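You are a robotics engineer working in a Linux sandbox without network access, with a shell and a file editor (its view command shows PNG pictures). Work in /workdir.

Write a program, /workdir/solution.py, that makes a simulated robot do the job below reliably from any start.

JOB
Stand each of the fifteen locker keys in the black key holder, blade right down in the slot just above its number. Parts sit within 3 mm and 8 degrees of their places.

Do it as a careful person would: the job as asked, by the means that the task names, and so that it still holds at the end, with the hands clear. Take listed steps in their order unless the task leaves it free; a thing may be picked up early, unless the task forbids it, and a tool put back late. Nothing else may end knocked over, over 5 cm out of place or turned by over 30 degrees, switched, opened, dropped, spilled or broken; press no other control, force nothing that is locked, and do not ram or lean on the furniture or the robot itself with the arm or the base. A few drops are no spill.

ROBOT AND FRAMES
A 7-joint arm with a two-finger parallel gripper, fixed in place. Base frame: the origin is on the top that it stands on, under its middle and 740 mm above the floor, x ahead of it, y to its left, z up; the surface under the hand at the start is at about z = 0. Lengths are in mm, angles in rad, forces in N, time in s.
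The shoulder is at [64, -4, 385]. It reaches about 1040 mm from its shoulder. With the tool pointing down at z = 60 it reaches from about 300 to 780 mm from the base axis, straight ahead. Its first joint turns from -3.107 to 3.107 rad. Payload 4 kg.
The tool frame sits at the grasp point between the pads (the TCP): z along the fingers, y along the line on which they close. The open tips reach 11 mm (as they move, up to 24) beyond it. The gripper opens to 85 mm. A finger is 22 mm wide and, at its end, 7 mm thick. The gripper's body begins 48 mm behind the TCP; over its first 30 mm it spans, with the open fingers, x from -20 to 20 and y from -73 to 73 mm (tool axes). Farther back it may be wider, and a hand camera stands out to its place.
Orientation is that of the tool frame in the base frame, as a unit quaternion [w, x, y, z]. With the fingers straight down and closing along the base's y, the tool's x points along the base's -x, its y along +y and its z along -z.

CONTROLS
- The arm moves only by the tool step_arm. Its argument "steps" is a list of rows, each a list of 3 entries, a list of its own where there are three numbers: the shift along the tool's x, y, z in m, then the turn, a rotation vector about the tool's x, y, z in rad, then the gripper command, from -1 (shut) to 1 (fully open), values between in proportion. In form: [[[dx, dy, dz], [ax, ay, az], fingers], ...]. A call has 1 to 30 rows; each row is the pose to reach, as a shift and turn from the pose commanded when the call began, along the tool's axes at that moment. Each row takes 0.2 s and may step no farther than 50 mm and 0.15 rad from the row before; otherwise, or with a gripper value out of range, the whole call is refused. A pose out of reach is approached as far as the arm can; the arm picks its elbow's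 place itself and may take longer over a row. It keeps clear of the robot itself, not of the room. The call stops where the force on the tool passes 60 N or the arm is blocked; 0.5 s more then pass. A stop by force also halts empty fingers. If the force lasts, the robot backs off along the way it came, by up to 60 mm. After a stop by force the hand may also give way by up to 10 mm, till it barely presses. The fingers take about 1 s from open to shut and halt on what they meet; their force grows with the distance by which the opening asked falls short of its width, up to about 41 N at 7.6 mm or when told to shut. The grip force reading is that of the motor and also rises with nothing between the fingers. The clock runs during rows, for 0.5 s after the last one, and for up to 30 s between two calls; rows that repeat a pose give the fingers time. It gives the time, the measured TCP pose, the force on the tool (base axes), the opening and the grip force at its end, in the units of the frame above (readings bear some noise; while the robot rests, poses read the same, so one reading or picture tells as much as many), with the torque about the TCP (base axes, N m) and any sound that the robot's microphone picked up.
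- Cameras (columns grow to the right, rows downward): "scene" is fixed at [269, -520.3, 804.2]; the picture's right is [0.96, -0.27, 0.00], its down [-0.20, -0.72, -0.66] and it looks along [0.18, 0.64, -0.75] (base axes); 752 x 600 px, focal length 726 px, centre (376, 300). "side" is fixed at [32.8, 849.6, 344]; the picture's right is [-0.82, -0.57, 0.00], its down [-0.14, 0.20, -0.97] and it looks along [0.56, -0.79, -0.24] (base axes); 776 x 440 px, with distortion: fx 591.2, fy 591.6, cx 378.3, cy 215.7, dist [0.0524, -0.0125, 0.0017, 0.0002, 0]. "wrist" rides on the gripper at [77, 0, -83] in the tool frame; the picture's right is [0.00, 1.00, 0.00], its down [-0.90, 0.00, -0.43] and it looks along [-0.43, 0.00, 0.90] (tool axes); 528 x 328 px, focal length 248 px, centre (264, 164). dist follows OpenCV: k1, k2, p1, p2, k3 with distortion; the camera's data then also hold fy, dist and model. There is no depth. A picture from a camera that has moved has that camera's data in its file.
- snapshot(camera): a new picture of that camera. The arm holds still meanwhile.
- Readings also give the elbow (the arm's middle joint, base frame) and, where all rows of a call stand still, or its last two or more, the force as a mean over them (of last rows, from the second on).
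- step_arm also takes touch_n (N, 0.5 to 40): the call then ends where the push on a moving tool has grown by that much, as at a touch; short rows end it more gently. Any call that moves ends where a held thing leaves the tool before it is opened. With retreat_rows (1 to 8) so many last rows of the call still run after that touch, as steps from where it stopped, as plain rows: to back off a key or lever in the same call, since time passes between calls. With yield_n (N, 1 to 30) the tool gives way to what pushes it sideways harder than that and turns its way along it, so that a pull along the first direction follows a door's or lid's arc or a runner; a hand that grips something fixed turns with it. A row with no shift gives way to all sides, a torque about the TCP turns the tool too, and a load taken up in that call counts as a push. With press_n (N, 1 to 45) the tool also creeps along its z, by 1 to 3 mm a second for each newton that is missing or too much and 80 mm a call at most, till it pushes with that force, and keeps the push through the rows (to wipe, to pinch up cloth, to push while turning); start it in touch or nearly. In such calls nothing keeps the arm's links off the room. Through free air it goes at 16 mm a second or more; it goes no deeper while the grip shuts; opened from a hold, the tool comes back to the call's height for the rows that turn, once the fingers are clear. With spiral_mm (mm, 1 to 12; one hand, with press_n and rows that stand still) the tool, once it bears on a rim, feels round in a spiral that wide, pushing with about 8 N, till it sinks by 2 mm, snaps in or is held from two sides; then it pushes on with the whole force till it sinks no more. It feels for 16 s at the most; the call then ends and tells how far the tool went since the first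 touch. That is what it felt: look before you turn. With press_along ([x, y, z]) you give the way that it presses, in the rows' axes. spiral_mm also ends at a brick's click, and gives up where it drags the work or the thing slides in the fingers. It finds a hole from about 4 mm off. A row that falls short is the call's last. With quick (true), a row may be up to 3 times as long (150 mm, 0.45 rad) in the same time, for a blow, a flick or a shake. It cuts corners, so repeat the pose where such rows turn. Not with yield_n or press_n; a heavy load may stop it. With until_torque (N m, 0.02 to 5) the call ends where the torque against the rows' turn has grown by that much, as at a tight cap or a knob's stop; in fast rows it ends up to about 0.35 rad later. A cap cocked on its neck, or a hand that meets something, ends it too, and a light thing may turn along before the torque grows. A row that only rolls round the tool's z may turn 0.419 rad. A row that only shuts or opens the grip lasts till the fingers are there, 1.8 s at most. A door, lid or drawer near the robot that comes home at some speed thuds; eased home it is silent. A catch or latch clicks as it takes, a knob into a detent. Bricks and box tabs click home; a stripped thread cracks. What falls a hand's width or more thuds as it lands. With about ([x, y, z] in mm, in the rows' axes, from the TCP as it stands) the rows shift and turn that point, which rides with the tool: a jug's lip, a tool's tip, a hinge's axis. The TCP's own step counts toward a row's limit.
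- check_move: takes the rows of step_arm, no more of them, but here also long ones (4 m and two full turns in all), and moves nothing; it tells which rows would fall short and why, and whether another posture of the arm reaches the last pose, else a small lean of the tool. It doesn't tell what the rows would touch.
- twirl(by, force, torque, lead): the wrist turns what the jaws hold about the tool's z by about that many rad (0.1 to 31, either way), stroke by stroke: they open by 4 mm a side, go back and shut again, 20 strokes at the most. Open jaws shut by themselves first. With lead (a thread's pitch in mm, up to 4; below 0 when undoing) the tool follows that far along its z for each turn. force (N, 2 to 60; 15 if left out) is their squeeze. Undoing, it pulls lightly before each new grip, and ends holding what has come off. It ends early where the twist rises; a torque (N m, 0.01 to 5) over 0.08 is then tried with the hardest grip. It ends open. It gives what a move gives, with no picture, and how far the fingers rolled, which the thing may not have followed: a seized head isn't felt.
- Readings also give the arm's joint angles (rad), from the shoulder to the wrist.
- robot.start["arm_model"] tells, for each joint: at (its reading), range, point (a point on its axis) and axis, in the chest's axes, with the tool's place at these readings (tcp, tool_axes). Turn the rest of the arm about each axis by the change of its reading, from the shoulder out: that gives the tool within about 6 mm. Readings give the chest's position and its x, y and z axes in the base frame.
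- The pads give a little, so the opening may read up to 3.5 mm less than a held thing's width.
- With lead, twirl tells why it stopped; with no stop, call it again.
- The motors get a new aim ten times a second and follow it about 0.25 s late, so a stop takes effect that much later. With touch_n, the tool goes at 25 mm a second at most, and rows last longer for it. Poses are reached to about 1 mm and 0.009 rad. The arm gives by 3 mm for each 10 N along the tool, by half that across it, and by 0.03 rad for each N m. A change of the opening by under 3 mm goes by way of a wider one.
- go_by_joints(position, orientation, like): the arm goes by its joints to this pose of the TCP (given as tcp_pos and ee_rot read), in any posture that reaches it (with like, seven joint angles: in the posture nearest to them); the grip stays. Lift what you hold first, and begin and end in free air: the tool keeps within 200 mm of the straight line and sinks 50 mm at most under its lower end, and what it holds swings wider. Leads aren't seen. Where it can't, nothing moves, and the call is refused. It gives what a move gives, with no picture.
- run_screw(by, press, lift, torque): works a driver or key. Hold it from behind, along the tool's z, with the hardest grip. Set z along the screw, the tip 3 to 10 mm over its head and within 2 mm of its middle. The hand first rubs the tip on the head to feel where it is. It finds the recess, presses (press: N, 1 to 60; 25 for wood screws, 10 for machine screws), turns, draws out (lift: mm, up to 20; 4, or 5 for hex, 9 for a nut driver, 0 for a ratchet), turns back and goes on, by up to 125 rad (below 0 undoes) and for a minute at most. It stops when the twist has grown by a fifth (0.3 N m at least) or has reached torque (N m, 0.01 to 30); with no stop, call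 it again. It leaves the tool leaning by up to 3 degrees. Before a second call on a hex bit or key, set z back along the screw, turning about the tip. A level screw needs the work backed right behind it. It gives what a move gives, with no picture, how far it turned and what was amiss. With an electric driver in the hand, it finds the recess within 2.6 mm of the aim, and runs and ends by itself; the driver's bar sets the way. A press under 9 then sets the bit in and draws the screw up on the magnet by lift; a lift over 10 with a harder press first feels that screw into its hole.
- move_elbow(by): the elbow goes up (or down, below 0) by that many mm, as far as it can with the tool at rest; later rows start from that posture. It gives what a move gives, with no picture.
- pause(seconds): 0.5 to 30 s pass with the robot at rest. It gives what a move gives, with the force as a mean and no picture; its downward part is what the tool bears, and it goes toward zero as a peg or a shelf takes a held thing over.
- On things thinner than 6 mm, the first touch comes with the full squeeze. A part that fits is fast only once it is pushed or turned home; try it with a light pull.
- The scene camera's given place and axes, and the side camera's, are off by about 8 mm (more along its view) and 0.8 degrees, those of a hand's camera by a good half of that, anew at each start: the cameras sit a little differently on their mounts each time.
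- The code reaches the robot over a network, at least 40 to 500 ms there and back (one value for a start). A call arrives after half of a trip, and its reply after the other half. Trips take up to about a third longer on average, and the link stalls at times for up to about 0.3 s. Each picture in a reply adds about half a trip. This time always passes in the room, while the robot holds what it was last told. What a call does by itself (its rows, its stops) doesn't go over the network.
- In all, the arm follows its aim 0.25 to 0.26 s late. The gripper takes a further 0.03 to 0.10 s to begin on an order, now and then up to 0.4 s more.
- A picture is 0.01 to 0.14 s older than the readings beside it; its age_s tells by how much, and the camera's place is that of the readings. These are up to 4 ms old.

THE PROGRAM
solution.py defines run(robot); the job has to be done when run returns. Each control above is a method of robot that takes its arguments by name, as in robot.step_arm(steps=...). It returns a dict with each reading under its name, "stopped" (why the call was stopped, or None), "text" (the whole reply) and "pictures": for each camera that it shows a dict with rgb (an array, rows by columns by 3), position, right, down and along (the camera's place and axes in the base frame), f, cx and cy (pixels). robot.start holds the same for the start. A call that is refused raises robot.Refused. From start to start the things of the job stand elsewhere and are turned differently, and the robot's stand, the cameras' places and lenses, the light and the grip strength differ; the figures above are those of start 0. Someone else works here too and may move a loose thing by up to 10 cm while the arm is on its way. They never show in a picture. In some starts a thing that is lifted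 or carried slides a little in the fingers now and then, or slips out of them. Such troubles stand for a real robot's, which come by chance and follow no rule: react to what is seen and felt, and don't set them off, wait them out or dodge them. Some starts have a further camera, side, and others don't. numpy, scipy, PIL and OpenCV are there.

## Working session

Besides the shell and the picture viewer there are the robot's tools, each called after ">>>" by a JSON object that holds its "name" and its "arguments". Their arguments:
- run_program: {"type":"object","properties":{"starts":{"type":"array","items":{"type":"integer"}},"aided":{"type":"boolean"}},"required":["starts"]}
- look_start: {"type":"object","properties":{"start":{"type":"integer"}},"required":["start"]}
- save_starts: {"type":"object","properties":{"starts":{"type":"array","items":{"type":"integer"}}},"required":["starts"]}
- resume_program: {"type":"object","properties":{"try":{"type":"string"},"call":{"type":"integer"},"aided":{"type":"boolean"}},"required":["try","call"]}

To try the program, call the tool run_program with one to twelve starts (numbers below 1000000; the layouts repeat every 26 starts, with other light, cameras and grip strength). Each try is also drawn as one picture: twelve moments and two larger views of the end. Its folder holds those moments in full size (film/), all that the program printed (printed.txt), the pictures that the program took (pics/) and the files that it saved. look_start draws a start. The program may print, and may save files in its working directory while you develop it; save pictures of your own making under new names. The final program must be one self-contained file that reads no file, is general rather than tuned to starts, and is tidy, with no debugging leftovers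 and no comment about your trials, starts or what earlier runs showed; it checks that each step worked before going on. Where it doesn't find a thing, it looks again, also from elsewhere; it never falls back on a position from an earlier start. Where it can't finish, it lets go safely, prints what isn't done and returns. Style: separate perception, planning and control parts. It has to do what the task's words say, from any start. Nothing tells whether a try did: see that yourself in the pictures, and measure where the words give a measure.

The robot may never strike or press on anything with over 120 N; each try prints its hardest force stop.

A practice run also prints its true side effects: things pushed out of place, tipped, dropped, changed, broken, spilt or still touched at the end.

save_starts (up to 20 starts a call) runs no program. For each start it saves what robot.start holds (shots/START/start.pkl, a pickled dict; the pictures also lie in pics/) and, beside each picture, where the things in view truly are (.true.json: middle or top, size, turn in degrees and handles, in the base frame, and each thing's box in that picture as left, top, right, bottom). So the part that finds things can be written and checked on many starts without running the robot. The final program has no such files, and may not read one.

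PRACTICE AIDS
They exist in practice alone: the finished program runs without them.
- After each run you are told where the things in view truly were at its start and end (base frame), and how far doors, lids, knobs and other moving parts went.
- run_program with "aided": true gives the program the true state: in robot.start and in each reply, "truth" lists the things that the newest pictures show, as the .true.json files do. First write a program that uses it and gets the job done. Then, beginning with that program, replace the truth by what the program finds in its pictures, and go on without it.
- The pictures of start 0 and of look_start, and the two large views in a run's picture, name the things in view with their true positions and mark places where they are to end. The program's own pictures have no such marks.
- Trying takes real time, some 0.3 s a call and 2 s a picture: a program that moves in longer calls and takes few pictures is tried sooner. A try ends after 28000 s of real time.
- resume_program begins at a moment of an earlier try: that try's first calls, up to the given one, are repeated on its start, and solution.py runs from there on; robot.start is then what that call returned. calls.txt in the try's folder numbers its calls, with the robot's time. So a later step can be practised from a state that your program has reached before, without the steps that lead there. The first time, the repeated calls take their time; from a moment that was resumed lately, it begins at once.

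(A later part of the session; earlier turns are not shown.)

```bash
cd /workdir; sed -n 520,1050p solution.py
```

```text
    """The poses, by number, of the keys that lie flat close to a given pose."""
    matches = match_prints(view, prints, numbers_of(colour), around, 9)
    fits = {number: fit_print([view], prints, number, pose, (0, 1, 5)) for number, (_, pose) in matches.items()}
    keys = {}
    for number, (score, pose) in fits.items():
        rivals = [rival for other, (rival, place) in fits.items() if other != number and gap(pose, place)[0] < 15]
        if score > max(0.8, max(rivals, default=0) + 0.03) and view.shows(carry(pose, PRINT_GRID + (0, 0, HEAD[2]))):
            keys[number] = pose
    return keys


def stray_middle(views, world, thing):
    """The point near a thing at which most views show its colour where nothing known accounts for it."""
    known = world.on_holder(thing.colour) + [(pose, HEAD) for pose in world.loose.values()]
    heights = np.arange(4, 75, 2.5)[:, None, None, None] * (0, 0, 1)
    points = (plane_grid(35, 35, 2.5) + heights + (*thing.place[:2], world.bench)).reshape(-1, 3)
    points = points[room_at(points, world.holder_boxes()) > 3]
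    votes = np.zeros(len(points))
    for view in views:
        strays = view.colours[thing.colour] * np.where(view.cover(known, 1), 0.4, 1.0)
        votes += view.sample(cv2.GaussianBlur(strays, (0, 0), 8 / view.pixel_size(thing.place)), points)
    return points[votes.argmax()]


def fit_freely(views, world, prints, number, pose):
    """The correlation and pose of a key fitted in all freedoms, or flat on the bench where that fits as well."""
    for count, free in ((1, (0, 1, 5)), (2, range(6)), (len(views), range(6))):
        clear = [view for view in views if view.shows_print(pose, world.holder_boxes())]
        if len(clear) < 2:
            return 0.0, pose
        score, pose = fit_print(sorted(clear, key=lambda view: -view.facing(pose))[:count], prints, number, pose, free)
    pose = pose if pose[2, 2] > 0 else pose @ turn("y", 180)
    flat_score, flat = fit_print(clear, prints, number, world.laid_flat(pose), (0, 1, 5))
    return score, flat if flat_score > score - 0.02 else pose


def read_stray(views, world, prints, thing, numbers, least):
    """Reads a key that may lean, stand on an edge or lie on something, from views round it.

    Returns its number and pose, or None where no print reaches the least correlation.
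    """
    middle, solids = stray_middle(views, world, thing), world.holder_boxes()
    guesses = []
    for tilt, count in ((0, 1), (25, 6), (48, 12), (70, 15), (90, 9)):
        for heading in np.linspace(0, 360, count, endpoint=False):
            around = shift(*middle) @ turn("z", heading) @ turn("x", tilt)
            for view in sorted(views, key=lambda view: view.facing(around) + view.shows_print(around, solids))[-2:]:
                matches = match_prints(view, prints, numbers, around, 9)
                guesses += [(score, number, pose) for number, (score, pose) in matches.items()]
    fits = []
    for _, number, pose in sorted(guesses, key=lambda guess: -guess[0])[:10]:
        score, pose = fit_freely(views, world, prints, number, pose)
        taken = solids + [(other, HEAD) for other in world.loose.values()]
        if score > least and room_at(pose[:3, 3], taken) > 3 and pose[2, 3] > world.bench + 3:
            fits.append((score, number, pose))
    return max(fits, key=lambda fit: fit[0])[1:] if fits else None


def head_outline(view, pose):
    """Pixels round the eight rounded corners of a key's head."""
    centres = carry(pose, CORNERS * (HEAD - HEAD_ROUNDING))
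    rays = unit(centres - view.eye)
    across = unit(np.cross(rays, view.pose[:3, 1]))
    angles = np.linspace(0, 2 * np.pi, 24, endpoint=False)[:, None, None]
    rims = centres + HEAD_ROUNDING * (np.cos(angles) * across + np.sin(angles) * np.cross(rays, across))
    return view.project(rims).reshape(-1, 2)


def sharp_outline(view, blob):
    """A head's outline to a fraction of a pixel, without the glow that it casts on the pads and the blade."""
    zoom = 4
    low = np.maximum(blob.outline.min(0).astype(int) - 6, 0)
    high = blob.outline.max(0).astype(int) + 7

    def enlarged(image):
        image = cv2.GaussianBlur(image, (0, 0), 0.6)[low[1]:high[1], low[0]:high[0]]
        return cv2.resize(image, None, fx=zoom, fy=zoom, interpolation=cv2.INTER_LINEAR)

    def disc(pixels):
        return cv2.getStructuringElement(cv2.MORPH_ELLIPSE, (pixels * zoom + 1,) * 2)

    tint = enlarged(view.tints[blob.colour])
    purity = tint / (enlarged(view.rgb.max(2)) + 5)
    inside = np.zeros(tint.shape, np.uint8)
    cv2.fillConvexPoly(inside, np.round((blob.outline - low + 0.5) * zoom - 0.5).astype(np.int32), 1)
    core = cv2.morphologyEx(inside * (purity > 0.75 * np.percentile(purity[inside > 0], 60)), cv2.MORPH_OPEN, disc(1))
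    level = cv2.dilate(tint * core, disc(5))
    head = cv2.dilate(core, disc(4)) * (tint > np.maximum(level / 2, 4))
    spans = head.shape[1] - head.argmax(1) - head[:, ::-1].argmax(1)
    points = cv2.findNonZero(head * (spans > 0.4 * zoom * np.ptp(blob.outline[:, 0]))[:, None])
    return blob.outline if points is None else (cv2.convexHull(points)[:, 0] + 0.5) / zoom - 0.5 + low


def fit_head(view, number, pose):
    """Fits an upright key, which can slide and pivot between the jaws, to the outline of its head.

    The lower corners lie in the shade of the pads and are left out. Returns the pose, or None
    where no such head shows near the given one.
    """
    expected = view.project(pose[:3, 3])
    size = view.pixel_size(pose[:3, 3])
    blobs = [blob for blob in view.blobs() if blob.colour == colour_of(number)
             and norm(blob.middle - expected) * size < 20 and blob.area * size ** 2 > 220]
    if not blobs:
        return None
    angles = np.radians([0, 0, 88, 90, 92, 180, 180, 200, 250, 270, 290, 340])
    directions = np.stack([np.cos(angles), np.sin(angles)])
    outline = sharp_outline(view, min(blobs, key=lambda blob: norm(blob.middle - expected)))
    extents = (outline @ directions).max(0) + SHADED_RIM * np.round(1 + directions[1])
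    trust = np.array([0.8, 0.5, 0.3, 0.12])

    def misses(values):
        model = (head_outline(view, pose @ nudge([*values, 0, 0])) @ directions).max(0)
        return np.concatenate([model - extents, trust * values])

    fit = least_squares(misses, np.zeros(4), loss="soft_l1", f_scale=0.6)
    return pose @ nudge([*fit.x, 0, 0]) if np.abs(fit.fun[:len(angles)]).mean() < 1.0 else None


def refind_key(view, prints, number, pose):
    """The exact pose of a key that still lies about where it was, or None."""
    score, found = fit_print([view], prints, number, pose, (0, 1, 5))
    distance, angle = gap(pose, found)
    return found if score > 0.8 and distance < 4 and angle < 6 else None


def filling(view, number, pose):
    """The share of a head's place in the picture that has the key's colour."""
    inside = view.cover([(pose, HEAD)], -2)
    return view.colours[colour_of(number)][inside].sum() / max(inside.sum(), 1)


def fills_seat(view, world, number, seat):
    """Whether a key's colour fills the place of its head over the slot and spreads no farther."""
    around = view.cover([(seat, HEAD)], 11) & ~view.cover([(seat, HEAD)] + world.on_holder(colour_of(number)), 3)
    return filling(view, number, seat) > 0.6 and view.colours[colour_of(number)][around].sum() < 0.1 * around.sum()


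def reads_seated(view, prints, number, seat):
    """Whether the print of this number, and of no other, shows where that of a key right down would."""
    if not view.shows_print(seat):
        return False
    fits = {other: fit_print([view], prints, other, seat, (0, 1)) for other in numbers_of(colour_of(number))}
    score, pose = fits.pop(number)
    return score > max(0.7, *(rival for rival, _ in fits.values())) and gap(seat, pose)[0] < 3


def coloured_things(view, world, ignored):
    """All that shows in the colour and about the size of a key, apart from some boxes."""
    things = []
    for blob in view.blobs(ignored):
        on_holder = room_at(view.on_level(blob.middle, world.holder[2, 3]), world.holder_boxes()) < 1
        place = view.on_level(blob.middle, world.bench + on_holder * HOLDER_HEIGHT + HEAD[2] + 1)
        x, y, _ = carry(inv(world.holder), place)
        if 100 < blob.area * view.pixel_size(place) ** 2 < 4000 and abs(x) < 525 and -455 < y < 410:
            things.append(Thing(blob.colour, place))
    return things


def update_world(world, view, prints):
    """Brings the loose keys and other things up to date with a wrist view."""
    def legible(place):
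        return place[2] < world.holder[2, 3] and 0 < view.pixel_size(place) / unit(view.eye - place)[2] < 1.9

    def in_sight(place):
        return (view.pixel_size(place) < 1.5 and unit(view.eye - place)[2] > 0.35
                and view.shows(place + plane_grid(16, 16, 8)))

    def in_clear_sight(place):
        return in_sight(place) and view.shows(place + plane_grid(8, 8, 8), world.holder_boxes())

    for number, pose in list(world.loose.items()):
        if in_clear_sight(pose[:3, 3]) and filling(view, number, pose) < 0.3:
            del world.loose[number]
    askew = {number: (pose, HEAD) for number, pose in world.loose.items() if not world.lies_flat(pose)}
    things = coloured_things(view, world, [world.on_holder(colour) + list(askew.values()) for colour in COLOURS])
    for thing in things:
        if legible(thing.place):
            keys = read_flat_keys(view, prints, thing.colour, shift(*thing.place[:2], world.bench + HEAD[2]))
            world.loose.update({number: keys[number] for number in set(keys) - set(world.standing) - set(askew)})
    things = [thing for thing in things if in_sight(thing.place)]
    things += [thing for thing in world.things if not in_clear_sight(thing.place)
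               and all(norm(thing.place - other.place) > 25 for other in things)]
    world.things = [thing for thing in things if not world.explains(thing, 20)]

# ======================================================================================
# Planning
# ======================================================================================

HOVER = 55.0  # height over a grasp from which the hand goes straight down
ENTRY = 66.0  # height over its seat at which a key clears the standing ones
AIM = BLADE_LENGTH + 7  # height over its seat at which a key is lined up
PAD_GAP = 1.3  # between the pads' lowest corner and what a key lies on
JAW_SLACK = 12.0  # opening beyond the width of a grasp
RELEASE = 2 * HEAD[0] + 9  # opening that frees a key between its neighbours
ANY_TURN = range(0, 360, 30)
SEEK = ((0, 0), (0, 0), (0, 1.4), (0, -1.4), (1.8, 0), (-1.8, 0))  # along and across a slot, for a blade that misses it


class Arm:
    """Kinematics of the arm, for whole stacks of postures at once."""

    SWIVELS = np.radians([0, 12, -12, 25, -25, 40, -40, 55, -55, 72, -72])

    def __init__(self, start):
        model = start["arm_model"]
        chest = make_pose(start["chest position"], np.transpose(start["chest axes"]))
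        self.limits = np.array(model["range"]).T
        self.axes = unit(np.array(model["axis"]) @ chest[:3, :3].T)
        self.points = carry(chest, model["point"])
        self.tool = chest @ make_pose(model["tcp"], np.transpose(model["tool_axes"]))
        self.tool, self.points, self.axes = self.forward(-np.array(model["at"]))
        self.shoulder = np.array([*self.points[0, :2], self.points[1, 2]])
        self.upper, self.fore, self.hand = np.diff([*self.points[1::2, 2], self.tool[2, 3]])

    def forward(self, joints):
        """The tool's pose, and a point and the axis of each joint."""
        pose = np.broadcast_to(np.eye(4), joints.shape[:-1] + (4, 4))
        points, axes = [], []
        for point, axis, angle in zip(self.points, self.axes, np.moveaxis(joints, -1, 0)):
            points.append(pose[..., :3, :3] @ point + pose[..., :3, 3])
            axes.append(pose[..., :3, :3] @ axis)
            screw = np.zeros((4, 4))
            screw[:3, :3], screw[:3, 3] = np.cross(np.eye(3), axis), np.cross(point, axis)
            angle = np.asarray(angle)[..., None, None]
            pose = pose @ (np.eye(4) + np.sin(angle) * screw + (1 - np.cos(angle)) * (screw @ screw))
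        return pose @ self.tool, np.stack(points, -2), np.stack(axes, -2)

    def settle(self, joints, targets, rounds=3):
        """Draws postures onto their target poses. Returns them and which of them arrived."""
        for remaining in range(rounds, -1, -1):
            tools, points, axes = self.forward(joints)
            twist = np.cross(tools[:, :3, :3], targets[:, :3, :3], axis=1).sum(2) / 2
            error = np.concatenate([(targets - tools)[:, :3, 3] / 300, twist], 1)
            if not remaining:
                return joints, norm(error, axis=1) < 0.004
            effects = np.concatenate([np.cross(axes, tools[:, None, :3, 3] - points) / 300, axes], 2)
            damped = effects.transpose(0, 2, 1) @ effects + 1e-3 * np.eye(6)
            joints = joints + (effects @ np.linalg.solve(damped, error[..., None]))[..., 0].clip(-0.4, 0.4)

    def place(self, joints, positions):
        """Draws the tool to some positions with the wrist's joints kept as they are."""
        joints = joints.copy()
        for _ in range(6):
            tools, points, axes = self.forward(joints)
            effects = np.cross(axes, tools[:, None, :3, 3] - points)[:, :4]
            damped = effects.transpose(0, 2, 1) @ effects + 900 * np.eye(3)
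            steps = effects @ np.linalg.solve(damped, (positions - tools[:, :3, 3])[..., None])
            joints[:, :4] += steps[..., 0].clip(-0.3, 0.3)
        return joints

    def postures(self, targets):
        """For each target pose, one posture per place of the elbow and bend of the wrist, and its cost."""
        swivels = np.tile(np.repeat(self.SWIVELS, 2), len(targets))
        bends = np.resize([1.0, -1.0], len(swivels))
        each = np.repeat(targets, 2 * len(self.SWIVELS), axis=0)
        wrist = each[:, :3, 3] - self.hand * each[:, :3, 2] - self.shoulder
        span = norm(wrist, axis=1, keepdims=True)
        line = wrist / span
        up = unit((0, 0, 1) - line * line[:, 2:])
        out = np.cos(swivels)[:, None] * up + np.sin(swivels)[:, None] * np.cross(line, up)
        rise = np.arccos(np.clip((self.upper ** 2 + span ** 2 - self.fore ** 2) / (2 * self.upper * span), -1, 1))
        upper = np.cos(rise) * line + np.sin(rise) * out
        fore = unit(wrist - self.upper * upper)
        ahead = np.where((upper * wrist)[:, :2].sum(1) < 0, -1, 1)
        joints = np.zeros((len(each), 7))
        joints[:, 0] = np.arctan2(ahead * upper[:, 1], ahead * upper[:, 0])
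        joints[:, 1] = ahead * np.arccos(upper[:, 2].clip(-1, 1))
        frame = Rotation.from_euler("ZY", joints[:, :2])
        fore = frame.apply(fore, inverse=True)
        joints[:, 2], joints[:, 3] = -np.arctan2(fore[:, 1], fore[:, 0]), np.arccos(fore[:, 2].clip(-1, 1))
        frame = frame * Rotation.from_euler("ZY", joints[:, 2:4] * (-1, 1))
        rest = frame.inv().as_matrix() @ each[:, :3, :3] @ self.tool[:3, :3].T
        joints[:, 4] = -np.arctan2(bends * rest[:, 1, 2], bends * rest[:, 0, 2])
        joints[:, 5] = bends * np.arccos(rest[:, 2, 2].clip(-1, 1))
        joints[:, 6] = -np.arctan2(bends * rest[:, 2, 1], -bends * rest[:, 2, 0])
        valid = self.leeway(joints).min(1) > 0.05
        joints[valid], valid[valid.copy()] = self.settle(joints[valid], each[valid])
        leeway = self.leeway(joints)
        cost = (0.7 * swivels ** 2 + 6 * np.maximum(0.4 - leeway, 0).sum(1)
                + 4 * np.maximum(0.45 - np.abs(joints[:, 5]), 0))
        cost[~valid | (leeway.min(1) < 0.1) | (joints[:, 3] < 0.25)] = np.inf
        return joints.reshape(len(targets), -1, 7), cost.reshape(len(targets), -1)

    def leeway(self, joints):
        return np.minimum(joints - self.limits[0], self.limits[1] - joints)


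def travel(one, other):
    """The cost of going from one posture to another."""
    steps = np.abs(one - other)
    return 0.5 * steps.max(-1) + 0.1 * steps.sum(-1)


def carrying(one, other):
    """The same with a key in the hand, when the wrist cannot bend over to its other side."""
    return np.where(one[..., 5] * other[..., 5] > 0, 1.5 * travel(one, other), np.inf)


def surface_points(pose, half, spacing):
    lines = [np.linspace(-1, 1, int(np.ceil(2 * size / spacing)) + 1) for size in half]
    points = np.array(list(product(*lines)))
    return carry(pose, points[np.abs(points).max(1) == 1] * half)


@dataclass(eq=False)
class Grasp:
    """The tool's pose in a key's frame, the width between the jaws, and the pose in which a key
    that is to lie flat is let go, in the frame of that key."""
    tool: np.ndarray
    width: float
    cost: float
    release: np.ndarray = field(default_factory=lambda: np.eye(4))


def pinch(spin, lean, middle, width, cost):
    """A grasp with the pads' lowest corner just over the bench and their end `middle` off centre."""
    end = shift(y=middle, z=PAD_GAP + 11 * abs(np.sin(np.radians(lean))) - HEAD[2])
    down = turn("x", 180 - lean) @ turn("z", -90)
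    return Grasp(turn("z", spin) @ end @ down @ shift(z=-tip_reach(width)), width, cost)


def centred(held, grasp):
    """A key's pose in the tool frame once the jaws have drawn it square and to their middle."""
    offset = held[:3, 3] - inv(grasp.tool)[:3, 3]
    return shift(offset[0], 0, offset[2]) @ inv(grasp.tool)


# Grasps that leave the blade and the foot of the head free to go into the holder.
STANDING_GRASPS = [pinch(0, lean, 11 * np.cos(np.radians(lean)) - 10.5, 2 * HEAD[0], abs(lean - 36) / 25)
                   for lean in (28, 32, 36, 40, 44)]


def shifting_grasps():
    """Grasps that will do to lay a key elsewhere: across its head, or from its top to a shoulder."""
    grasps = []
    for lean in range(-64, 41, 8):
        tilt, cost = np.radians(abs(lean)), (lean / 45) ** 2
        grasps += [pinch(spin, lean, -9 * np.sign(lean) * np.cos(tilt) * min(tilt / 0.6, 1), 2 * HEAD[0], cost)
                   for spin in (0, 180)]
        corner = BLADE[0] + 2 + (HEAD[2] + BLADE[2] - PAD_GAP) * np.tan(tilt)
        beside_blade = np.copysign(corner + 11 * np.cos(tilt), -lean)
        grasps += [pinch(spin, lean, beside_blade, 2 * HEAD[1], cost + 1.5) for spin in (90, -90)]
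    return grasps


def tipping_grasps():
    """Grasps from above for a key that stands on an edge; it is let go aslant, so that it falls flat."""
    ways = [(spin, 0, 2 * HEAD[2], 1, 0) for spin in range(0, 360, 15)]
    for aside in (-5, 0, 5):
        ways += [(spin, 90, 2 * HEAD[0], 1, aside) for spin in (0, 180)]
        ways += [(spin, 90, 2 * HEAD[1], BLADE[0] + 2, aside) for spin in (90, 270)]
    grasps = []
    for (spin, twist, width, end, aside), side in product(ways, (0, 180)):
        tool = turn("z", spin) @ turn("x", 90) @ turn("z", twist + side) @ shift(aside, 0, -end - tip_reach(width))
        aslant = turn("z", spin) @ turn("x", 52) @ turn("z", -spin)
        lowest = min(box_corners(*part)[:, 2].min() for part in key_boxes(aslant))
        grasps.append(Grasp(tool, width, 2 + twist / 90, shift(z=1 - HEAD[2] - lowest) @ aslant))
    return grasps


def above(tool, distance):
    """A pose from which the hand comes down to another with no motion along the line of its jaws."""
    return shift(*distance * unit((0, 0, 1) - tool[2, 1] * tool[:3, 1])) @ tool


@dataclass
class Transfer:
    """How to take a key and where to bring it, with the postures for hovering over both places."""
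    grasp: Grasp
    source: np.ndarray
    take_joints: np.ndarray
    goal: np.ndarray
    goal_joints: np.ndarray
    into_holder: bool
    cost: float


def cheapest(transfers):
    feasible = [transfer for transfer in transfers if np.isfinite(transfer.cost)]
    return min(feasible, key=lambda transfer: transfer.cost, default=None)


@dataclass
class Drag:
    """A stroke of the shut finger tips on top of a key: the hovering posture, the first touch and the way."""
    joints: np.ndarray
    touch: np.ndarray
    way: np.ndarray


def inspection_pose(holder, seat):
    """Where a held key is looked at over its slot: with no label of its colour behind it."""
    backward = seat[:3, 2] @ holder[:3, 1] > 0
    return shift(z=AIM + 5 * backward) @ seat @ shift(z=-41 * backward)


def about(*angles):
    return [angle + step for angle in angles for step in (0, -30, 30)]


def sights(distances, slants, bearings=ANY_TURN):
    """Ways for the wrist camera to see a place, the first distance and slant being the best."""
    return [(distance, bearing, slant, abs(distance - distances[0]) / 60 + abs(slant - slants[0]) / 15)
            for distance, slant in product(distances, slants) for bearing in (bearings if slant else (0,))]


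CLOSE_SIGHTS = sights((190, 230, 270), (0, 15, 30, 42))
WIDE_SIGHTS = sights((280, 320, 240), (0, 15, 30, 42))
# Rounds of views of a thing: their bearings, their slants and the correlation that will do after each.
ROUNDS = ((range(0, 360, 90), (40, 28, 52), 0.88),
          (range(45, 360, 90), (40, 28, 52), 0.82),
          (range(0, 360, 60), (54, 44), 0.68))
# Sights and spins of the holder that together fix its pose and the camera's mount.
TOUR = [(sights((300, 260, 340), (0, 12, 24)), ANY_TURN),
        *[(sights((200, 230), (30, 20, 10), about(bearing)), about(bearing + 90)) for bearing in (270, 0, 90, 180)],
        (sights((190, 220), (0, 12, 24)), (0, 180))]


class Planner:
    """Chooses views, grasps and routes that the arm can reach without touching anything."""

    LINK_RADIUS = 58.0

    def __init__(self, arm, world):
        self.arm, self.world = arm, world

    def rank(self, number):
        """Keys that lie askew go first, then row by row, beginning with those that crowd the holder."""
        pose = self.world.loose.get(number)
        if pose is None or not self.world.lies_flat(pose):
            return -1, 0
        return colour_of(number), room_at(pose[:3, 3], self.world.holder_boxes())

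    def hand_balls(self, opening, held=None):
        """Centres and radii of balls that wrap the hand and a held key, in the tool frame."""
        def block(low, high):
            return surface_points(*box(np.eye(4), low, high), 16)

        knuckle = opening / 2 + 40
        groups = [(surface_points(*part, 7), 0) for part in finger_boxes(opening)]
        groups += [(block((-16, -knuckle, -56), (16, knuckle, -40)), 3), (block((-18, -70, -88), (18, 70, -58)), 4),
                   (block((-51, -17, -120), (-32, 17, -84)), 5), (block((40, -44, -160), (76, 44, -143)), 8),
                   (carry(self.world.mount, [(0, 0, -15)]), 24), ([(0, 0, -z) for z in range(115, 240, 20)], 47)]
        if held is not None:
            groups += [(surface_points(*part, 8), 0) for part in key_boxes(held)]
        return (np.concatenate([points for points, _ in groups]),
                np.concatenate([np.full(len(points), radius) for points, radius in groups]))

    def hand_clearance(self, tools, opening, obstacles, held=None, enough=25.0):
        """For each tool pose, the room round the hand, and the height of its lowest point over the bench."""
        centres, radii = self.hand_balls(opening, held)
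        centres = carry(tools, centres)
        undersides = centres[..., 2] - radii
        room = np.full(undersides.shape, enough)
        for pose, half in obstacles:
            near = box_distance(tools[:, :3, 3] - 110 * tools[:, :3, 2], pose, half) < 200 + enough
            near = near[:, None] & (undersides < box_corners(pose, half)[:, 2].max() + enough)
            room[near] = np.minimum(room[near], box_distance(centres[near], pose, half) - radii[near.nonzero()[1]])
        return room.min(1), undersides.min(1) - self.world.bench

    def arm_clearance(self, joints):
        """For each posture, the room round the arm's links."""
        tools, points, _ = self.arm.forward(joints)
        shoulder, elbow, wrist = (points[:, index, None] for index in (1, 3, 5))
        shares = np.linspace(0, 1, 6)[:, None]
        upper = shoulder + shares * (elbow - shoulder)
        hand = wrist + shares * (tools[:, None, :3, 3] - wrist)
        links = np.concatenate([upper[:, 3:], elbow + shares * (wrist - elbow), hand[:, 1:2]], 1)
        room = [box_distance(links, *fixture).min(1) for fixture in self.world.fixtures()]
        room.append(links[..., 2].min(1) - 85)
        room.append(norm(upper[:, :, None] - hand[:, None], axis=-1).min((1, 2)) - 100)
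        return np.min(room, 0) - self.LINK_RADIUS

    def reach(self, strokes, opening, obstacles, least=2.0):
        """Postures for the first pose of each stroke, a short run of tool poses, and the cost of the run."""
        strokes = np.asarray(strokes)
        joints, first_cost = self.arm.postures(strokes[:, 0])
        cost = np.where(np.isfinite(first_cost), 0.0, np.inf)
        for index in range(strokes.shape[1] - 1, -1, -1):
            alive = np.flatnonzero(np.isfinite(cost).any(1))
            if not len(alive):
                break
            room, height = self.hand_clearance(strokes[alive, index], opening, obstacles)
            postures, extra = self.arm.postures(strokes[alive, index]) if index else (joints[alive], first_cost[alive])
            extra += np.where((room < least) | (height < 0.5), np.inf, 0.2 * np.maximum(9 - room, 0))[:, None]
            extra[np.abs(postures - joints[alive]).max(2) > 0.7] = np.inf
            usable = np.isfinite(extra + cost[alive])
            room = self.arm_clearance(postures[usable])
            extra[usable] += np.where(room < 8, np.inf, 0.02 * np.maximum(40 - room, 0))
            cost[alive] += extra
        return joints, cost / np.sqrt(strokes.shape[1])

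    def view(self, now, target, sights, spins):
        """A posture that shows a target to the wrist camera, or None.

        A sight is the camera's distance, its bearing from the target in the holder frame, its slant
        from the vertical and a cost; a spin is the turn of the picture against the holder's numbers.
        """
        at_target = make_pose(target, self.world.holder[:3, :3])
        options = list(product(sights, spins))
        tools = np.array([at_target @ turn("z", bearing) @ turn("y", slant) @ turn("z", spin - bearing)
                          @ shift(z=distance) @ turn("x", 180 - 9) @ inv(self.world.mount)
                          for (distance, bearing, slant, _), spin in options])
        joints, cost = self.reach(tools[:, None], 70, self.world.obstacles(), least=15)
        cost += np.array([sight[3] for sight, _ in options])[:, None] + travel(joints, now)
        cost[tools[:, 2, 3] < self.world.bench + 70] = np.inf
        best = np.unravel_index(cost.argmin(), cost.shape)
        return joints[best] if np.isfinite(cost[best]) else None

    def take(self, poses, grasps, obstacles):
        """Hovering postures and costs for pairs of a key's pose and a grasp of one width."""
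        strokes = [[above(pose @ grasp.tool, HOVER), pose @ grasp.tool] for pose, grasp in zip(poses, grasps)]
        joints, cost = self.reach(strokes, grasps[0].width + JAW_SLACK, obstacles)
        return joints, cost + np.array([[grasp.cost] for grasp in grasps])

    def insert(self, number, obstacles):
        """A key's seat, which the hand comes to from the front if it can, and the postures and costs for each grasp."""
        for backward in (False, True):
            seat = seat_of(self.world.holder, number, backward)
            poses = np.array([shift(z=ENTRY) @ seat, inspection_pose(self.world.holder, seat), seat])
            joints, cost = self.reach([poses @ grasp.tool for grasp in STANDING_GRASPS], RELEASE, obstacles)
            if np.isfinite(cost).any():
                break
        return seat, joints, cost

    def can_seat(self, now, seat, held):
        """Whether the arm can bring a key, as it sits in the fingers, from over its slot down to its seat."""
        tools = np.array([inspection_pose(self.world.holder, seat), seat]) @ inv(held)
        joints, arrived = self.arm.settle(np.array([now, now]), tools, 6)
        room = self.hand_clearance(tools, RELEASE, self.world.obstacles())[0]
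```

```bash
cd /workdir; sed -n 1050,1380p solution.py
```

```text
        room = self.hand_clearance(tools, RELEASE, self.world.obstacles())[0]
        return arrived.all() and min(self.arm.leeway(joints).min(), self.arm_clearance(joints).min(), room.min()) > 0

    def can_take(self, number, pose, grasp):
        """Whether there is still room for the fingers round a key."""
        obstacles = self.world.obstacles(without=number)
        return self.hand_clearance((pose @ grasp.tool)[None], grasp.width + JAW_SLACK, obstacles)[0][0] > 0.5

    def takes(self, now, number, grasps):
        """The feasible ways to take a loose key, best first: each a grasp, the key's pose, postures and costs."""
        def comes_down_freely(face, grasp):
            tools = np.array([above(face @ grasp.tool, height) for height in range(0, 50, 5)])
            return self.hand_clearance(tools, grasp.width + JAW_SLACK, key_boxes(face))[0].min() > 1

        pose, obstacles, takes = self.world.loose[number], self.world.obstacles(without=number), []
        faces = [face for face in (pose, pose @ turn("y", 180)) if face[2, 2] > -0.5]
        for face, width in product(faces, {grasp.width for grasp in grasps}):
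            alike = [grasp for grasp in grasps if grasp.width == width and (face @ grasp.tool)[2, 2] < -0.4]
            if not alike:
                continue
            joints, costs = self.take([face] * len(alike), alike, obstacles)
            costs += travel(joints, now)
            takes += [(grasp, face, postures, cost) for grasp, postures, cost in zip(alike, joints, costs)
                      if np.isfinite(cost).any() and (face[2, 2] > 0.99 or comes_down_freely(face, grasp))]
        return sorted(takes, key=lambda take: take[-1].min())

    def to_holder(self, now, number):
        """The transfer that stands a loose key in its slot in one grasp, or None."""
        seat, seat_joints, seat_cost = self.insert(number, self.world.obstacles(without=number))
        transfers = []
        for grasp, source, take_joints, take_cost in self.takes(now, number, STANDING_GRASPS):
            way = STANDING_GRASPS.index(grasp)
            cost = take_cost[:, None] + seat_cost[way] + carrying(take_joints[:, None], seat_joints[way])
            first, second = np.unravel_index(cost.argmin(), cost.shape)
            transfers.append(Transfer(grasp, source, take_joints[first], seat, seat_joints[way, second],
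                                      into_holder=True, cost=cost.min()))
        return cheapest(transfers)

    def free_patches(self, near, obstacles, count=12):
        """Places on the bench with room round them, well within reach and not far from a given one."""
        (left, front), (right, back) = WORKPLACE
        places = carry(self.world.holder, [(x, y, HEAD[2] - HOLDER_HEIGHT)
                                           for x in range(left, right, 30) for y in range(front, back, 30)])
        room = room_at(places, obstacles)
        radius = norm((places - self.arm.shoulder)[:, :2], axis=1)
        cost = norm(places - near, axis=1) + 3 * np.maximum(np.abs(radius - 470) - 90, 0) - 5 * room.clip(0, 80)
        chosen = []
        for index in np.argsort(cost):
            if len(chosen) < count and room[index] > 50 and all(norm(places[index] - other) > 70 for other in chosen):
                chosen.append(places[index])
        return chosen

    def lay(self, number, near, obstacles):
        """Flat poses from which a key can go to its slot, with the postures that take it and their costs."""
        _, seat_joints, seat_cost = self.insert(number, obstacles)
        seat_cost = seat_cost + np.array([[grasp.cost] for grasp in STANDING_GRASPS])
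        way = seat_cost.min(1).argmin()
        poses = np.array([shift(*place) @ turn("z", spin)
                          for place in self.free_patches(near, obstacles) for spin in ANY_TURN])
        joints, cost = self.take(poses, [STANDING_GRASPS[way]] * len(poses), obstacles)
        cost += (seat_cost[way] + carrying(joints[:, :, None], seat_joints[way])).min(2)
        usable = np.isfinite(cost).any(1)
        return poses[usable], joints[usable], cost[usable]

    def to_bench(self, now, number):
        """The transfer that lays a loose key where it can be taken for its slot, or None."""
        takes = self.takes(now, number, shifting_grasps() + tipping_grasps())
        return self.lay_down(number, takes[:3]) or self.lay_down(number, takes[3:12])

    def put_down(self, now, number, grasp):
        """The transfer that lays a key which is already in the hand on the bench, or None."""
        return self.lay_down(number, [(grasp, self.arm.forward(now)[0] @ inv(grasp.tool), now[None], np.zeros(1))])

    def lay_down(self, number, takes):
        """The best way to the bench from some ways of taking a key, or None."""
        if not takes:
            return None
        obstacles, transfers = self.world.obstacles(without=number), []
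        poses, next_joints, next_cost = self.lay(number, takes[0][1][:3, 3], obstacles)
        for grasp, source, take_joints, take_cost in takes if len(poses) else ():
            goals = poses @ grasp.release
            joints, cost = self.take(goals, [grasp] * len(goals), obstacles)
            cost += (next_cost[:, None] + travel(joints[:, :, None], next_joints[:, None])).min(2) - grasp.cost
            cost = cost[..., None] + take_cost + carrying(joints[:, :, None], take_joints)
            place, second, first = np.unravel_index(cost.argmin(), cost.shape)
            transfers.append(Transfer(grasp, source, take_joints[first], goals[place], joints[place, second],
                                      into_holder=False, cost=cost.min()))
        return cheapest(transfers)

    def ways_out(self, pose, obstacles):
        """Level shifts that lead a key to more room or better reach without running into anything, best first."""
        middle, underside = pose[:3, 3], box_corners(pose, HEAD)[:, 2].min()
        walls = [part for part in obstacles if box_corners(*part)[:, 2].max() > underside + 2]
        ways = np.array([length * (self.world.holder @ turn("z", heading))[:3, 0]
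                         for heading in range(0, 360, 15) for length in (30, 55, 85, 120, 170)])
        room = room_at(np.linspace(middle, middle + ways, 25), walls)
        radius = norm((middle + ways - self.arm.shoulder)[:, :2], axis=1)
        falls = (middle[2] > self.world.holder[2, 3]) & (room_at(middle + ways, self.world.holder_boxes()[:1]) > 9)
        cost = (0.12 * norm(ways, axis=1) + ((radius - 490) / 45) ** 2 + 15 * falls
                - room[-1].clip(0, 60) - 0.15 * room_at(middle + ways, self.world.fixtures()).clip(0, 200))
        return [ways[index] for index in np.argsort(cost) if room[:, index].min() > min(room[0, index] - 1, 16)]

    def drag(self, now, number):
        """The stroke that draws out or tips over a key which the fingers cannot get round, or None."""
        pose, obstacles = self.world.loose[number], self.world.obstacles(without=number)
        top = shift(*pose[:2, 3], box_corners(pose, HEAD - HEAD_ROUNDING)[:, 2].max() + HEAD_ROUNDING)
        slants = [(0, 0)] + list(product((14, 28, 42, 56), range(0, 360, 45)))
        options = [(lean, turn("z", bearing) @ turn("y", lean) @ turn("z", spin) @ turn("x", 180))
                   for (lean, bearing), spin in product(slants, ANY_TURN)]
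        touches = [top @ shift(z=np.abs(tilt[2, :2]) @ (11, 7.5)) @ tilt @ shift(z=-tip_reach(0))
                   for _, tilt in options]
        for way in self.ways_out(pose, obstacles)[:24]:
            stroke = np.array([shift(*share * way) for share in (1, 0.65, 0.3, 0)])
            strokes = [[shift(z=HOVER / 2) @ touch @ shift(z=-HOVER / 2), *stroke @ touch] for touch in touches]
            joints, cost = self.reach(strokes, 0, obstacles, least=0.5)
            cost += travel(joints, now) + np.array([[lean / 7] for lean, _ in options])
            best = np.unravel_index(cost.argmin(), cost.shape)
            if np.isfinite(cost[best]):
                return Drag(joints[best], touches[best[0]], way)
        return None

    def route(self, start, goal, opening, held=None):
        """Postures by which the arm gets from one posture to another in free air, or None."""
        obstacles = self.world.obstacles()

        def spare(joints, tools):
            room, height = self.hand_clearance(tools, opening, obstacles, held)
            bend = np.ones(len(joints)) if held is None else joints[:, 5] * np.sign(goal[5]) - 0.25
            return np.stack([room - 18, height - 45, self.arm_clearance(joints) - 20,
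                             100 * self.arm.leeway(joints).min(1) - 5, 100 * bend], 1)

        ends = np.array([start, goal])
        end_tools = self.arm.forward(ends)[0]
        end_spare = np.minimum(spare(ends, end_tools) - 3, 0)

        def is_free(one, other):
            """Whether a leg is free, be it run evenly in the joints or along a straight line."""
            joints = np.linspace(one, other, 3 + int(norm(other - one) / 0.05))
            curved = self.arm.forward(joints)[0]
            straight = curved.copy()
            straight[:, :3, 3] = np.linspace(curved[0, :3, 3], curved[-1, :3, 3], len(joints))
            for tools in (curved, straight):
                away = norm(tools[:, None, :3, 3] - end_tools[:, :3, 3], axis=-1)
                if (spare(joints, tools) < np.minimum(end_spare + 0.1 * away[..., None], 0).min(1)).any():
                    return False
            return True

        for path in self.paths(start, goal):
            legs = self.in_legs(path, np.inf if held is None else 1.0)
            if all(map(is_free, [start, *legs], legs)):
                return legs
        return None

    def paths(self, start, goal):
        """Ever more roundabout chains of postures, first those that keep the tool low and on a direct way."""
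        ends = self.arm.forward(np.array([start, goal]))[0][:, :3, 3]
        if self.strays(start, goal) < 1:
            yield np.array([start, goal])
        legs = 2 + int(np.abs(goal - start).max() / 1.3)
        few, many = np.arange(1, legs) / legs, np.linspace(0.05, 0.95, legs + 1)
        for lift, shares, outward in product((0, 25, 50, 80, 130, 220), (few, many), (0, 70, 160)):
            joints = start + shares[:, None] * (goal - start)
            targets = self.arm.forward(joints)[0]
            away = unit((targets[:, :3, 3] - self.arm.shoulder) * (1, 1, 0)) * np.sin(np.pi * shares)[:, None]
            targets[:, :3, 3] = ends[0] + shares[:, None] * (ends[1] - ends[0]) + outward * away + (0, 0, lift)
            yield np.array([start, *self.arm.settle(joints, targets, 6)[0], goal])
            yield np.array([start, *self.arm.place(joints, targets[:, :3, 3]), goal])
        random = np.random.default_rng(0)
        for spread in np.linspace(0.0, 1.0, 100):
            joints = np.array([start, (start + goal) / 2 + random.normal(0, spread, 7), goal])
            joints[:, 1] -= random.uniform(0, 0.5, 3)
            yield np.array([start, *joints, goal])

    def strays(self, start, goal):
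        """How far a move by the joints takes the tool off the straight line, as a share of what is welcome."""
        places = self.arm.forward(np.linspace(start, goal, 15))[0][:, :3, 3]
        aside = norm(places - np.linspace(places[0], places[-1], 15), axis=1).max()
        return max(aside / 110, (places[[0, -1], 2].min() - places[:, 2].min()) / 35)

    def in_legs(self, path, longest):
        """The postures of a path after its first, with more between them where a leg is long or strays."""
        legs = []
        for start, goal in zip(path, path[1:]):
            short = np.abs(goal - start).max() < longest and self.strays(start, goal) < 1
            legs += [goal] if short else self.in_legs([start, (start + goal) / 2, goal], longest)
        return legs

# ======================================================================================
# Control
# ======================================================================================


class Trouble(Exception):
    """A step did not work."""


class Hand:
    """The robot's controls, with its latest readings and the pose that it was last told."""

    def __init__(self, robot, arm):
        self.robot, self.arm, self.grip, self.held_width = robot, arm, 1.0, None
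        self.note(robot.start, None)

    def note(self, reply, aim):
        """Keeps the readings of a reply and tells whether its call was stopped."""
        w, x, y, z = reply["ee_rot"]
        self.tool = make_pose(reply["tcp_pos"], Rotation.from_quat([x, y, z, w]).as_matrix())
        self.joints, self.opening = np.array(reply["joint angles"]), reply["gripper_width"]
        arrived = aim is not None and not reply["stopped"] and max(gap(aim, self.tool)) < 4
        self.aim = aim if arrived else self.tool
        return bool(reply["stopped"])

    @property
    def holds(self):
        return self.held_width is not None and self.opening > self.held_width - 6

    def move(self, *targets, touch=8.0, pace=12.0):
        """Goes straight from pose to pose and tells whether something stopped the hand on the way."""
        poses = []
        for start, target in zip((self.aim, *targets), targets):
            distance, angle = gap(start, target)
            count = min(int(max(distance / pace, angle / 4)) + 1, 29 // len(targets))
            poses += [start @ nudge(offset(start, target) * row / count) for row in range(1, count + 1)]
        steps = [offset(self.aim, pose) for pose in poses]
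        rows = [[(step[:3] / 1000).tolist(), np.radians(step[3:]).tolist(), self.grip] for step in steps]
        return self.note(self.robot.step_arm(steps=rows, **({"touch_n": touch} if touch else {})), targets[-1])

    def rise(self, height):
        target = above(self.aim, height)
        if self.move(target, touch=None, pace=16.0) and self.move(target):
            raise Trouble("the hand was stopped as it rose")

    def go(self, joints, halvings=2):
        """Goes by the joints to a posture, in shorter legs if need be, and tells whether the arm was stopped."""
        pose = self.arm.forward(joints)[0]
        x, y, z, w = Rotation.from_matrix(pose[:3, :3]).as_quat().tolist()
        try:
            reply = self.robot.go_by_joints(position=pose[:3, 3].tolist(), orientation=[w, x, y, z],
                                            like=joints.tolist())
        except self.robot.Refused:
            if np.abs(joints - self.joints).max() < 0.6:
                return self.move(pose, touch=None, pace=16.0)
            if not halvings:
                raise
            return self.go((self.joints + joints) / 2, halvings - 1) or self.go(joints, halvings - 1)
        return self.note(reply, pose)

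    def raise_elbow(self):
        self.note(self.robot.move_elbow(by=200), self.aim)

    def set_jaws(self, opening):
        self.grip, self.held_width = float(np.clip(opening / 42.5 - 1, -1, 1)), None
        self.note(self.robot.step_arm(steps=[[[0, 0, 0], [0, 0, 0], self.grip]]), self.aim)

    def close_on(self, width):
        self.set_jaws(0)
        self.held_width = width
        return self.holds and self.opening < width + 2.5

    def picture(self, camera):
        return self.robot.snapshot(camera=camera)["pictures"][camera]

    def look(self, mount):
        self.note(self.robot.pause(seconds=0.5), self.aim)
        return View(self.picture("wrist"), self.tool, mount, self.opening)


# ======================================================================================
# The job
# ======================================================================================

TRIES = 8


class Job:
    def __init__(self, robot):
        self.start, self.arm = robot.start, Arm(robot.start)
        self.hand = Hand(robot, self.arm)
        self.failures = (Trouble, robot.Refused)
        self.fixed_cameras = [camera for camera in ("scene", "side") if camera in robot.start["pictures"]]
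        self.world = self.planner = self.prints = self.grasp = self.held = None
        self.done = set()

    # Getting about

    def go_to(self, goal):
        """Brings the arm through free air to a posture."""
        hand = self.hand
        legs = self.planner.route(hand.joints, goal, hand.opening, self.held)
        if legs is None:
            raise Trouble("there is no free way for the arm")
        for joints in legs:
            stopped = hand.go(joints)
            self.check_hold()
            if stopped:
                raise Trouble("the arm was stopped on its way")

    def check_hold(self):
        if self.held is not None and not self.hand.holds:
            raise Trouble("the key slipped out of the fingers")

    def look(self):
        return self.hand.look(self.world.mount)

    def look_at(self, target, ways, spins=ANY_TURN):
        """The wrist camera's view of a place, or None where the arm cannot show it."""
        joints = self.planner.view(self.hand.joints, target, ways, spins)
        if joints is None or self.planner.route(self.hand.joints, joints, self.hand.opening) is None:
            return None
        self.go_to(joints)
        return self.look()

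    # Finding the holder

    def find_holder(self):
        """The holder's rough pose from any camera, if need be with the hand turned about."""
        pictures = self.start["pictures"]
        for attempt in range(8):
            for camera in (*self.fixed_cameras, "wrist"):
                holder = find_holder(View(self.hand.picture(camera) if attempt else pictures[camera]))
                if holder is not None:
                    return holder
            self.hand.move(shift(z=15) @ self.hand.tool @ turn("z", 40 * np.sign(self.start["joint angles"][6])))
        raise Trouble("the key holder was not found")

    def measure_holder(self):
        """Looks at the holder from several sides to fix its pose, the camera's mount and the prints."""
        given_mount = inv(self.hand.tool) @ View.given_pose(self.start["pictures"]["wrist"])
        world = self.world = World(self.find_holder(), given_mount)
        self.planner = Planner(self.arm, world)
        views = []
```

```bash
cd /workdir; sed -n 1380,1675p solution.py
```

```text
        views = []
        for ways, spins in TOUR * 2:
            view = self.look_at(world.holder[:3, 3], ways, spins) or self.look_at(world.holder[:3, 3], ways)
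            if view is None:
                continue
            views.append(view)
            if len(find_slots(view, world.holder)) < 8 and (seen := find_holder(view)) is not None:
                world.holder = seen
            if len(views) >= len(TOUR):
                world.holder, world.mount, agreeing = calibrate(views, world.holder, given_mount)
                self.prints = learn_prints(views, world.holder)
                if agreeing >= 5 and len(self.prints) == len(NUMBERS):
                    return views
        raise Trouble("the key holder could not be measured")

    # Finding the keys

    def missing(self):
        return [number for number in NUMBERS if number not in self.world.loose and number not in self.world.standing]

    def hints(self):
        """Coloured things that the scene camera, set right by how it saw the holder, shows on the bench."""
        view, seen = View(self.hand.picture("scene")), find_holder(View(self.start["pictures"]["scene"]))
        if seen is not None:
            view.pose = self.world.holder @ inv(seen) @ view.pose
        return coloured_things(view, self.world, [self.world.holder_boxes()] * len(COLOURS))

    def inspect(self, place, ways):
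        view = self.look_at(place, ways)
        if view is not None:
            update_world(self.world, view, self.prints)
        return view

    def examine(self, thing, views=()):
        """Looks at a thing from all round to tell whether it is a missing key, and how that lies."""
        world, views = self.world, list(views)
        numbers = [number for number in self.missing() if colour_of(number) == thing.colour]
        for bearings, slants, least in ROUNDS:
            for bearing in bearings:
                view = self.look_at(thing.place, sights((180, 220, 260), slants, (bearing - 15, bearing + 15)))
                views += [view] if view else []
            if len(views) > 1 and (found := read_stray(views, world, self.prints, thing, numbers, least)):
                world.enter(*found)
                return

    def search(self, wanted):
        """Looks for keys: under the hand, where something of their colour shows, then all over the workplace."""
        def colours():
            return {colour_of(number) for number in self.missing() if number in wanted}

        def suspects(things):
            return [thing for thing in things if thing.colour in colours() and not world.explains(thing, 22)]

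        if not colours():
            return
        world, visited, examined = self.world, [], []
        origin = np.array([*self.hand.tool[:2, 3], world.bench])
        self.inspect(origin, WIDE_SIGHTS)
        hints = self.hints() if colours() else []
        sweep = [(world.holder[:3, 3], sights((240, 280), (30, 20), about(side))) for side in (270, 90)]
        sweep += [(carry(world.holder, (x, y, -HOLDER_HEIGHT)), WIDE_SIGHTS) for x, y in SWEEP]
        while colours():
            places = [thing.place for thing in suspects(world.things + hints)
                      if apart(thing.place, visited) and not (sweep and world.next_door(thing.place))]
            if places and len(visited) < 30:
                visited.append(min(places, key=lambda place: norm(place - origin)))
                view = self.inspect(visited[-1], CLOSE_SIGHTS)
            elif sweep:
                view = self.inspect(*sweep.pop(0))
            else:
                return
            for thing in suspects(world.things):
                if thing.colour in colours() and not apart(thing.place, visited) and apart(thing.place, examined):
                    examined.append(thing.place)
                    self.examine(thing, [view] if view and view.shows(thing.place[None]) else [])

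    def relocate(self, number):
        """Finds a key that has been moved or dropped, and makes sure from all round how it lies."""
        world = self.world
        self.search([number])
        if number in world.loose and world.lies_flat(pose := world.loose[number]):
            del world.loose[number]
            self.examine(Thing(colour_of(number), pose[:3, 3]))
            world.loose.setdefault(number, pose)
        if number in self.missing():
            raise Trouble("the key was not found")

    # Handling a key

    def plan(self, number):
        return self.planner.to_holder(self.hand.joints, number) or self.planner.to_bench(self.hand.joints, number)

    def approach(self, number, transfer):
        """Hovers over a key and tells whether it still lies there, with room for the fingers."""
        world = self.world
        self.hand.set_jaws(transfer.grasp.width + JAW_SLACK)
        self.go_to(transfer.take_joints)
        view, pose = self.look(), transfer.source
        update_world(world, view, self.prints)
        if world.lies_flat(pose):
            pose = refind_key(view, self.prints, number, pose)
        if pose is None or number not in world.loose:
            world.loose.pop(number, None)
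            return False
        world.loose[number] = pose
        return self.planner.can_take(number, pose, transfer.grasp)

    def drag(self, number):
        """Draws a key out of a tight place with the finger tips."""
        hand, drag = self.hand, self.planner.drag(self.hand.joints, number)
        if drag is None:
            raise Trouble("the hand cannot get at the key")
        hand.set_jaws(0)
        self.go_to(drag.joints)
        if not (hand.move(shift(z=8) @ drag.touch, touch=4.0)
                or hand.move(shift(z=-7) @ drag.touch, touch=3.0, pace=2.0)):
            raise Trouble("the finger tips did not meet the key")
        pressed = shift(z=-4) @ hand.tool
        hand.move(pressed, touch=None)
        hand.move(shift(*drag.way) @ pressed, touch=14.0, pace=5.0)
        del self.world.loose[number]
        self.back_off()

    def take(self, number, grasp):
        """Goes down round a key, grips it and lifts it."""
        hand, pose = self.hand, self.world.loose[number]
        target = pose @ grasp.tool
        hand.move(above(target, 25), above(target, 0.3))
        if 0.9 < gap(hand.tool, target)[0] < 3:
            hand.move(hand.aim @ inv(hand.tool) @ target)
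        tool = hand.tool
        if gap(tool, target)[0] > 2.5:
            raise Trouble("the hand met something beside the key")
        del self.world.loose[number]
        if not hand.close_on(grasp.width):
            self.let_go(grasp.width + JAW_SLACK, HOVER)
            raise Trouble("the fingers did not close on the key")
        self.grasp, self.held = grasp, centred(inv(tool) @ pose, grasp)
        hand.rise(HOVER)
        self.check_hold()

    def line_up(self, number, seat):
        """Brings the held key over its slot, going by how it is seen to sit in the fingers."""
        hand, pose = self.hand, inspection_pose(self.world.holder, seat)
        for _ in range(4):
            if hand.move(pose @ inv(self.held)):
                raise Trouble("the hand was stopped over the slot")
            view = self.look()
            self.check_hold()
            seen = fit_head(view, number, view.tool @ self.held)
            if seen is None:
                raise Trouble("the key does not show in the fingers")
            self.held = inv(view.tool) @ seen
            if not self.planner.can_seat(hand.joints, seat, self.held):
                raise Trouble("the key has slid too far in the fingers")
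            distance, angle = gap(seen, pose)
            if distance < 3.5 and angle < 4:
                return
        raise Trouble("the key does not keep still in the fingers")

    def stand(self, number, seat):
        """Feels the held key down into its slot and lets go of it there."""
        hand = self.hand
        for along, across in SEEK:
            self.line_up(number, seat)
            seated = seat @ shift(along, 0, across) @ inv(self.held)
            hand.move(shift(z=AIM - 3) @ seated)
            self.check_hold()
            hand.move(shift(z=-2) @ seated, touch=7.0, pace=3.0)
            if hand.tool[2, 3] - seated[2, 3] < 3 or not hand.holds:
                break
            hand.move(shift(z=AIM) @ seated, touch=None)
        else:
            raise Trouble("the key does not go into its slot")
        self.let_go(RELEASE, ENTRY)
        if not fills_seat(self.look(), self.world, number, seat):
            raise Trouble("the key does not stand in its slot")
        self.world.standing[number] = seat

    def lay(self, number, pose):
        """Lowers the held key till it touches the bench and lets go of it there."""
        down = pose @ inv(self.held)
        if not self.hand.move(shift(z=6) @ down, touch=4.0):
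            self.hand.move(shift(z=-0.3) @ down, touch=4.0, pace=2.0)
        self.check_hold()
        self.let_go(self.hand.opening + JAW_SLACK, HOVER)
        if self.world.lies_flat(pose):
            self.world.loose[number] = pose

    def let_go(self, opening, height):
        self.held = None
        self.hand.set_jaws(opening)
        self.hand.rise(height)

    def put_away(self, number):
        """Brings a key to its slot, by way of the bench if need be."""
        for _ in range(8):
            if number in self.missing():
                self.relocate(number)
            if number in self.world.standing:
                return
            transfer = self.plan(number)
            if transfer is None:
                self.drag(number)
            elif self.approach(number, transfer):
                self.take(number, transfer.grasp)
                self.go_to(transfer.goal_joints)
                (self.stand if transfer.into_holder else self.lay)(number, transfer.goal)

    def back_off(self):
        """Raises the hand and the arm into free air."""
        hand = self.hand
        hand.rise(max(self.world.bench + 120 - hand.tool[2, 3], 5))
        if self.planner.arm_clearance(hand.joints[None])[0] < 0:
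            hand.raise_elbow()
        if not hand.holds:
            self.held = None
            hand.set_jaws(70)

    def recover(self, number):
        """Gets the hand back into free air, and a key that it still holds onto the bench."""
        for _ in range(3):
            try:
                self.back_off()
                if self.held is None:
                    return
                self.held = inv(self.grasp.tool)
                transfer = self.planner.put_down(self.hand.joints, number, self.grasp)
                if transfer is None:
                    raise Trouble("there is no place to lay the key down")
                self.go_to(transfer.goal_joints)
                return self.lay(number, transfer.goal)
            except self.failures as failure:
                print(f"Key {number}: {failure}")
        self.release()

    def release(self):
        """Lowers a key that is still held till it touches, and lets go of it there."""
        if self.hand.holds:
            self.hand.move(shift(z=self.world.bench - self.hand.tool[2, 3]) @ self.hand.aim, touch=4.0, pace=5.0)
            self.let_go(self.hand.opening + JAW_SLACK, 2 * HOVER)

    # The whole job

    def review(self):
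        """Reads the standing keys from aside. Forgets those whose slot is empty and returns those seen right down."""
        world = self.world
        doubtful = set(world.standing)
        for slants, middles in (((45, 35), (8,)), ((45, 35), NUMBERS), ((30, 55), NUMBERS)):
            for middle in middles:
                if middle not in doubtful:
                    continue
                view = self.look_at(world.standing[middle][:3, 3], sights((210, 250), slants, about(270, 90)))
                if view is None:
                    continue
                doubtful = {number for number in doubtful
                            if not reads_seated(view, self.prints, number, world.standing[number])}
                for number in doubtful & set(find_slots(view, world.holder)):
                    doubtful.remove(number)
                    del world.standing[number]
        return set(world.standing) - doubtful

    def work(self):
        for view in self.measure_holder():
            update_world(self.world, view, self.prints)
        self.search(NUMBERS)
        tries = dict.fromkeys(NUMBERS, 0)

        def waiting():
            return [number for number in NUMBERS if number not in self.world.standing and tries[number] < TRIES]

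        while waiting():
            number = min(waiting(), key=lambda number: (tries[number] // 3, self.planner.rank(number)))
            try:
                self.put_away(number)
            except self.failures as failure:
                print(f"Key {number}: {failure}")
                self.recover(number)
                self.world.loose.pop(number, None)
            tries[number] += 1
            self.done = set(self.world.standing)
            if not waiting():
                self.done = self.review()
        self.back_off()


def run(robot):
    job = Job(robot)
    try:
        job.work()
    except job.failures as failure:
        print(f"Stopped: {failure}")
        with suppress(*job.failures):
            job.release()
    left = [number for number in NUMBERS if number not in job.done]
    print(f"Not done: keys {left} were not seen to stand in their slots." if left else "All keys stand in their slots.")
```

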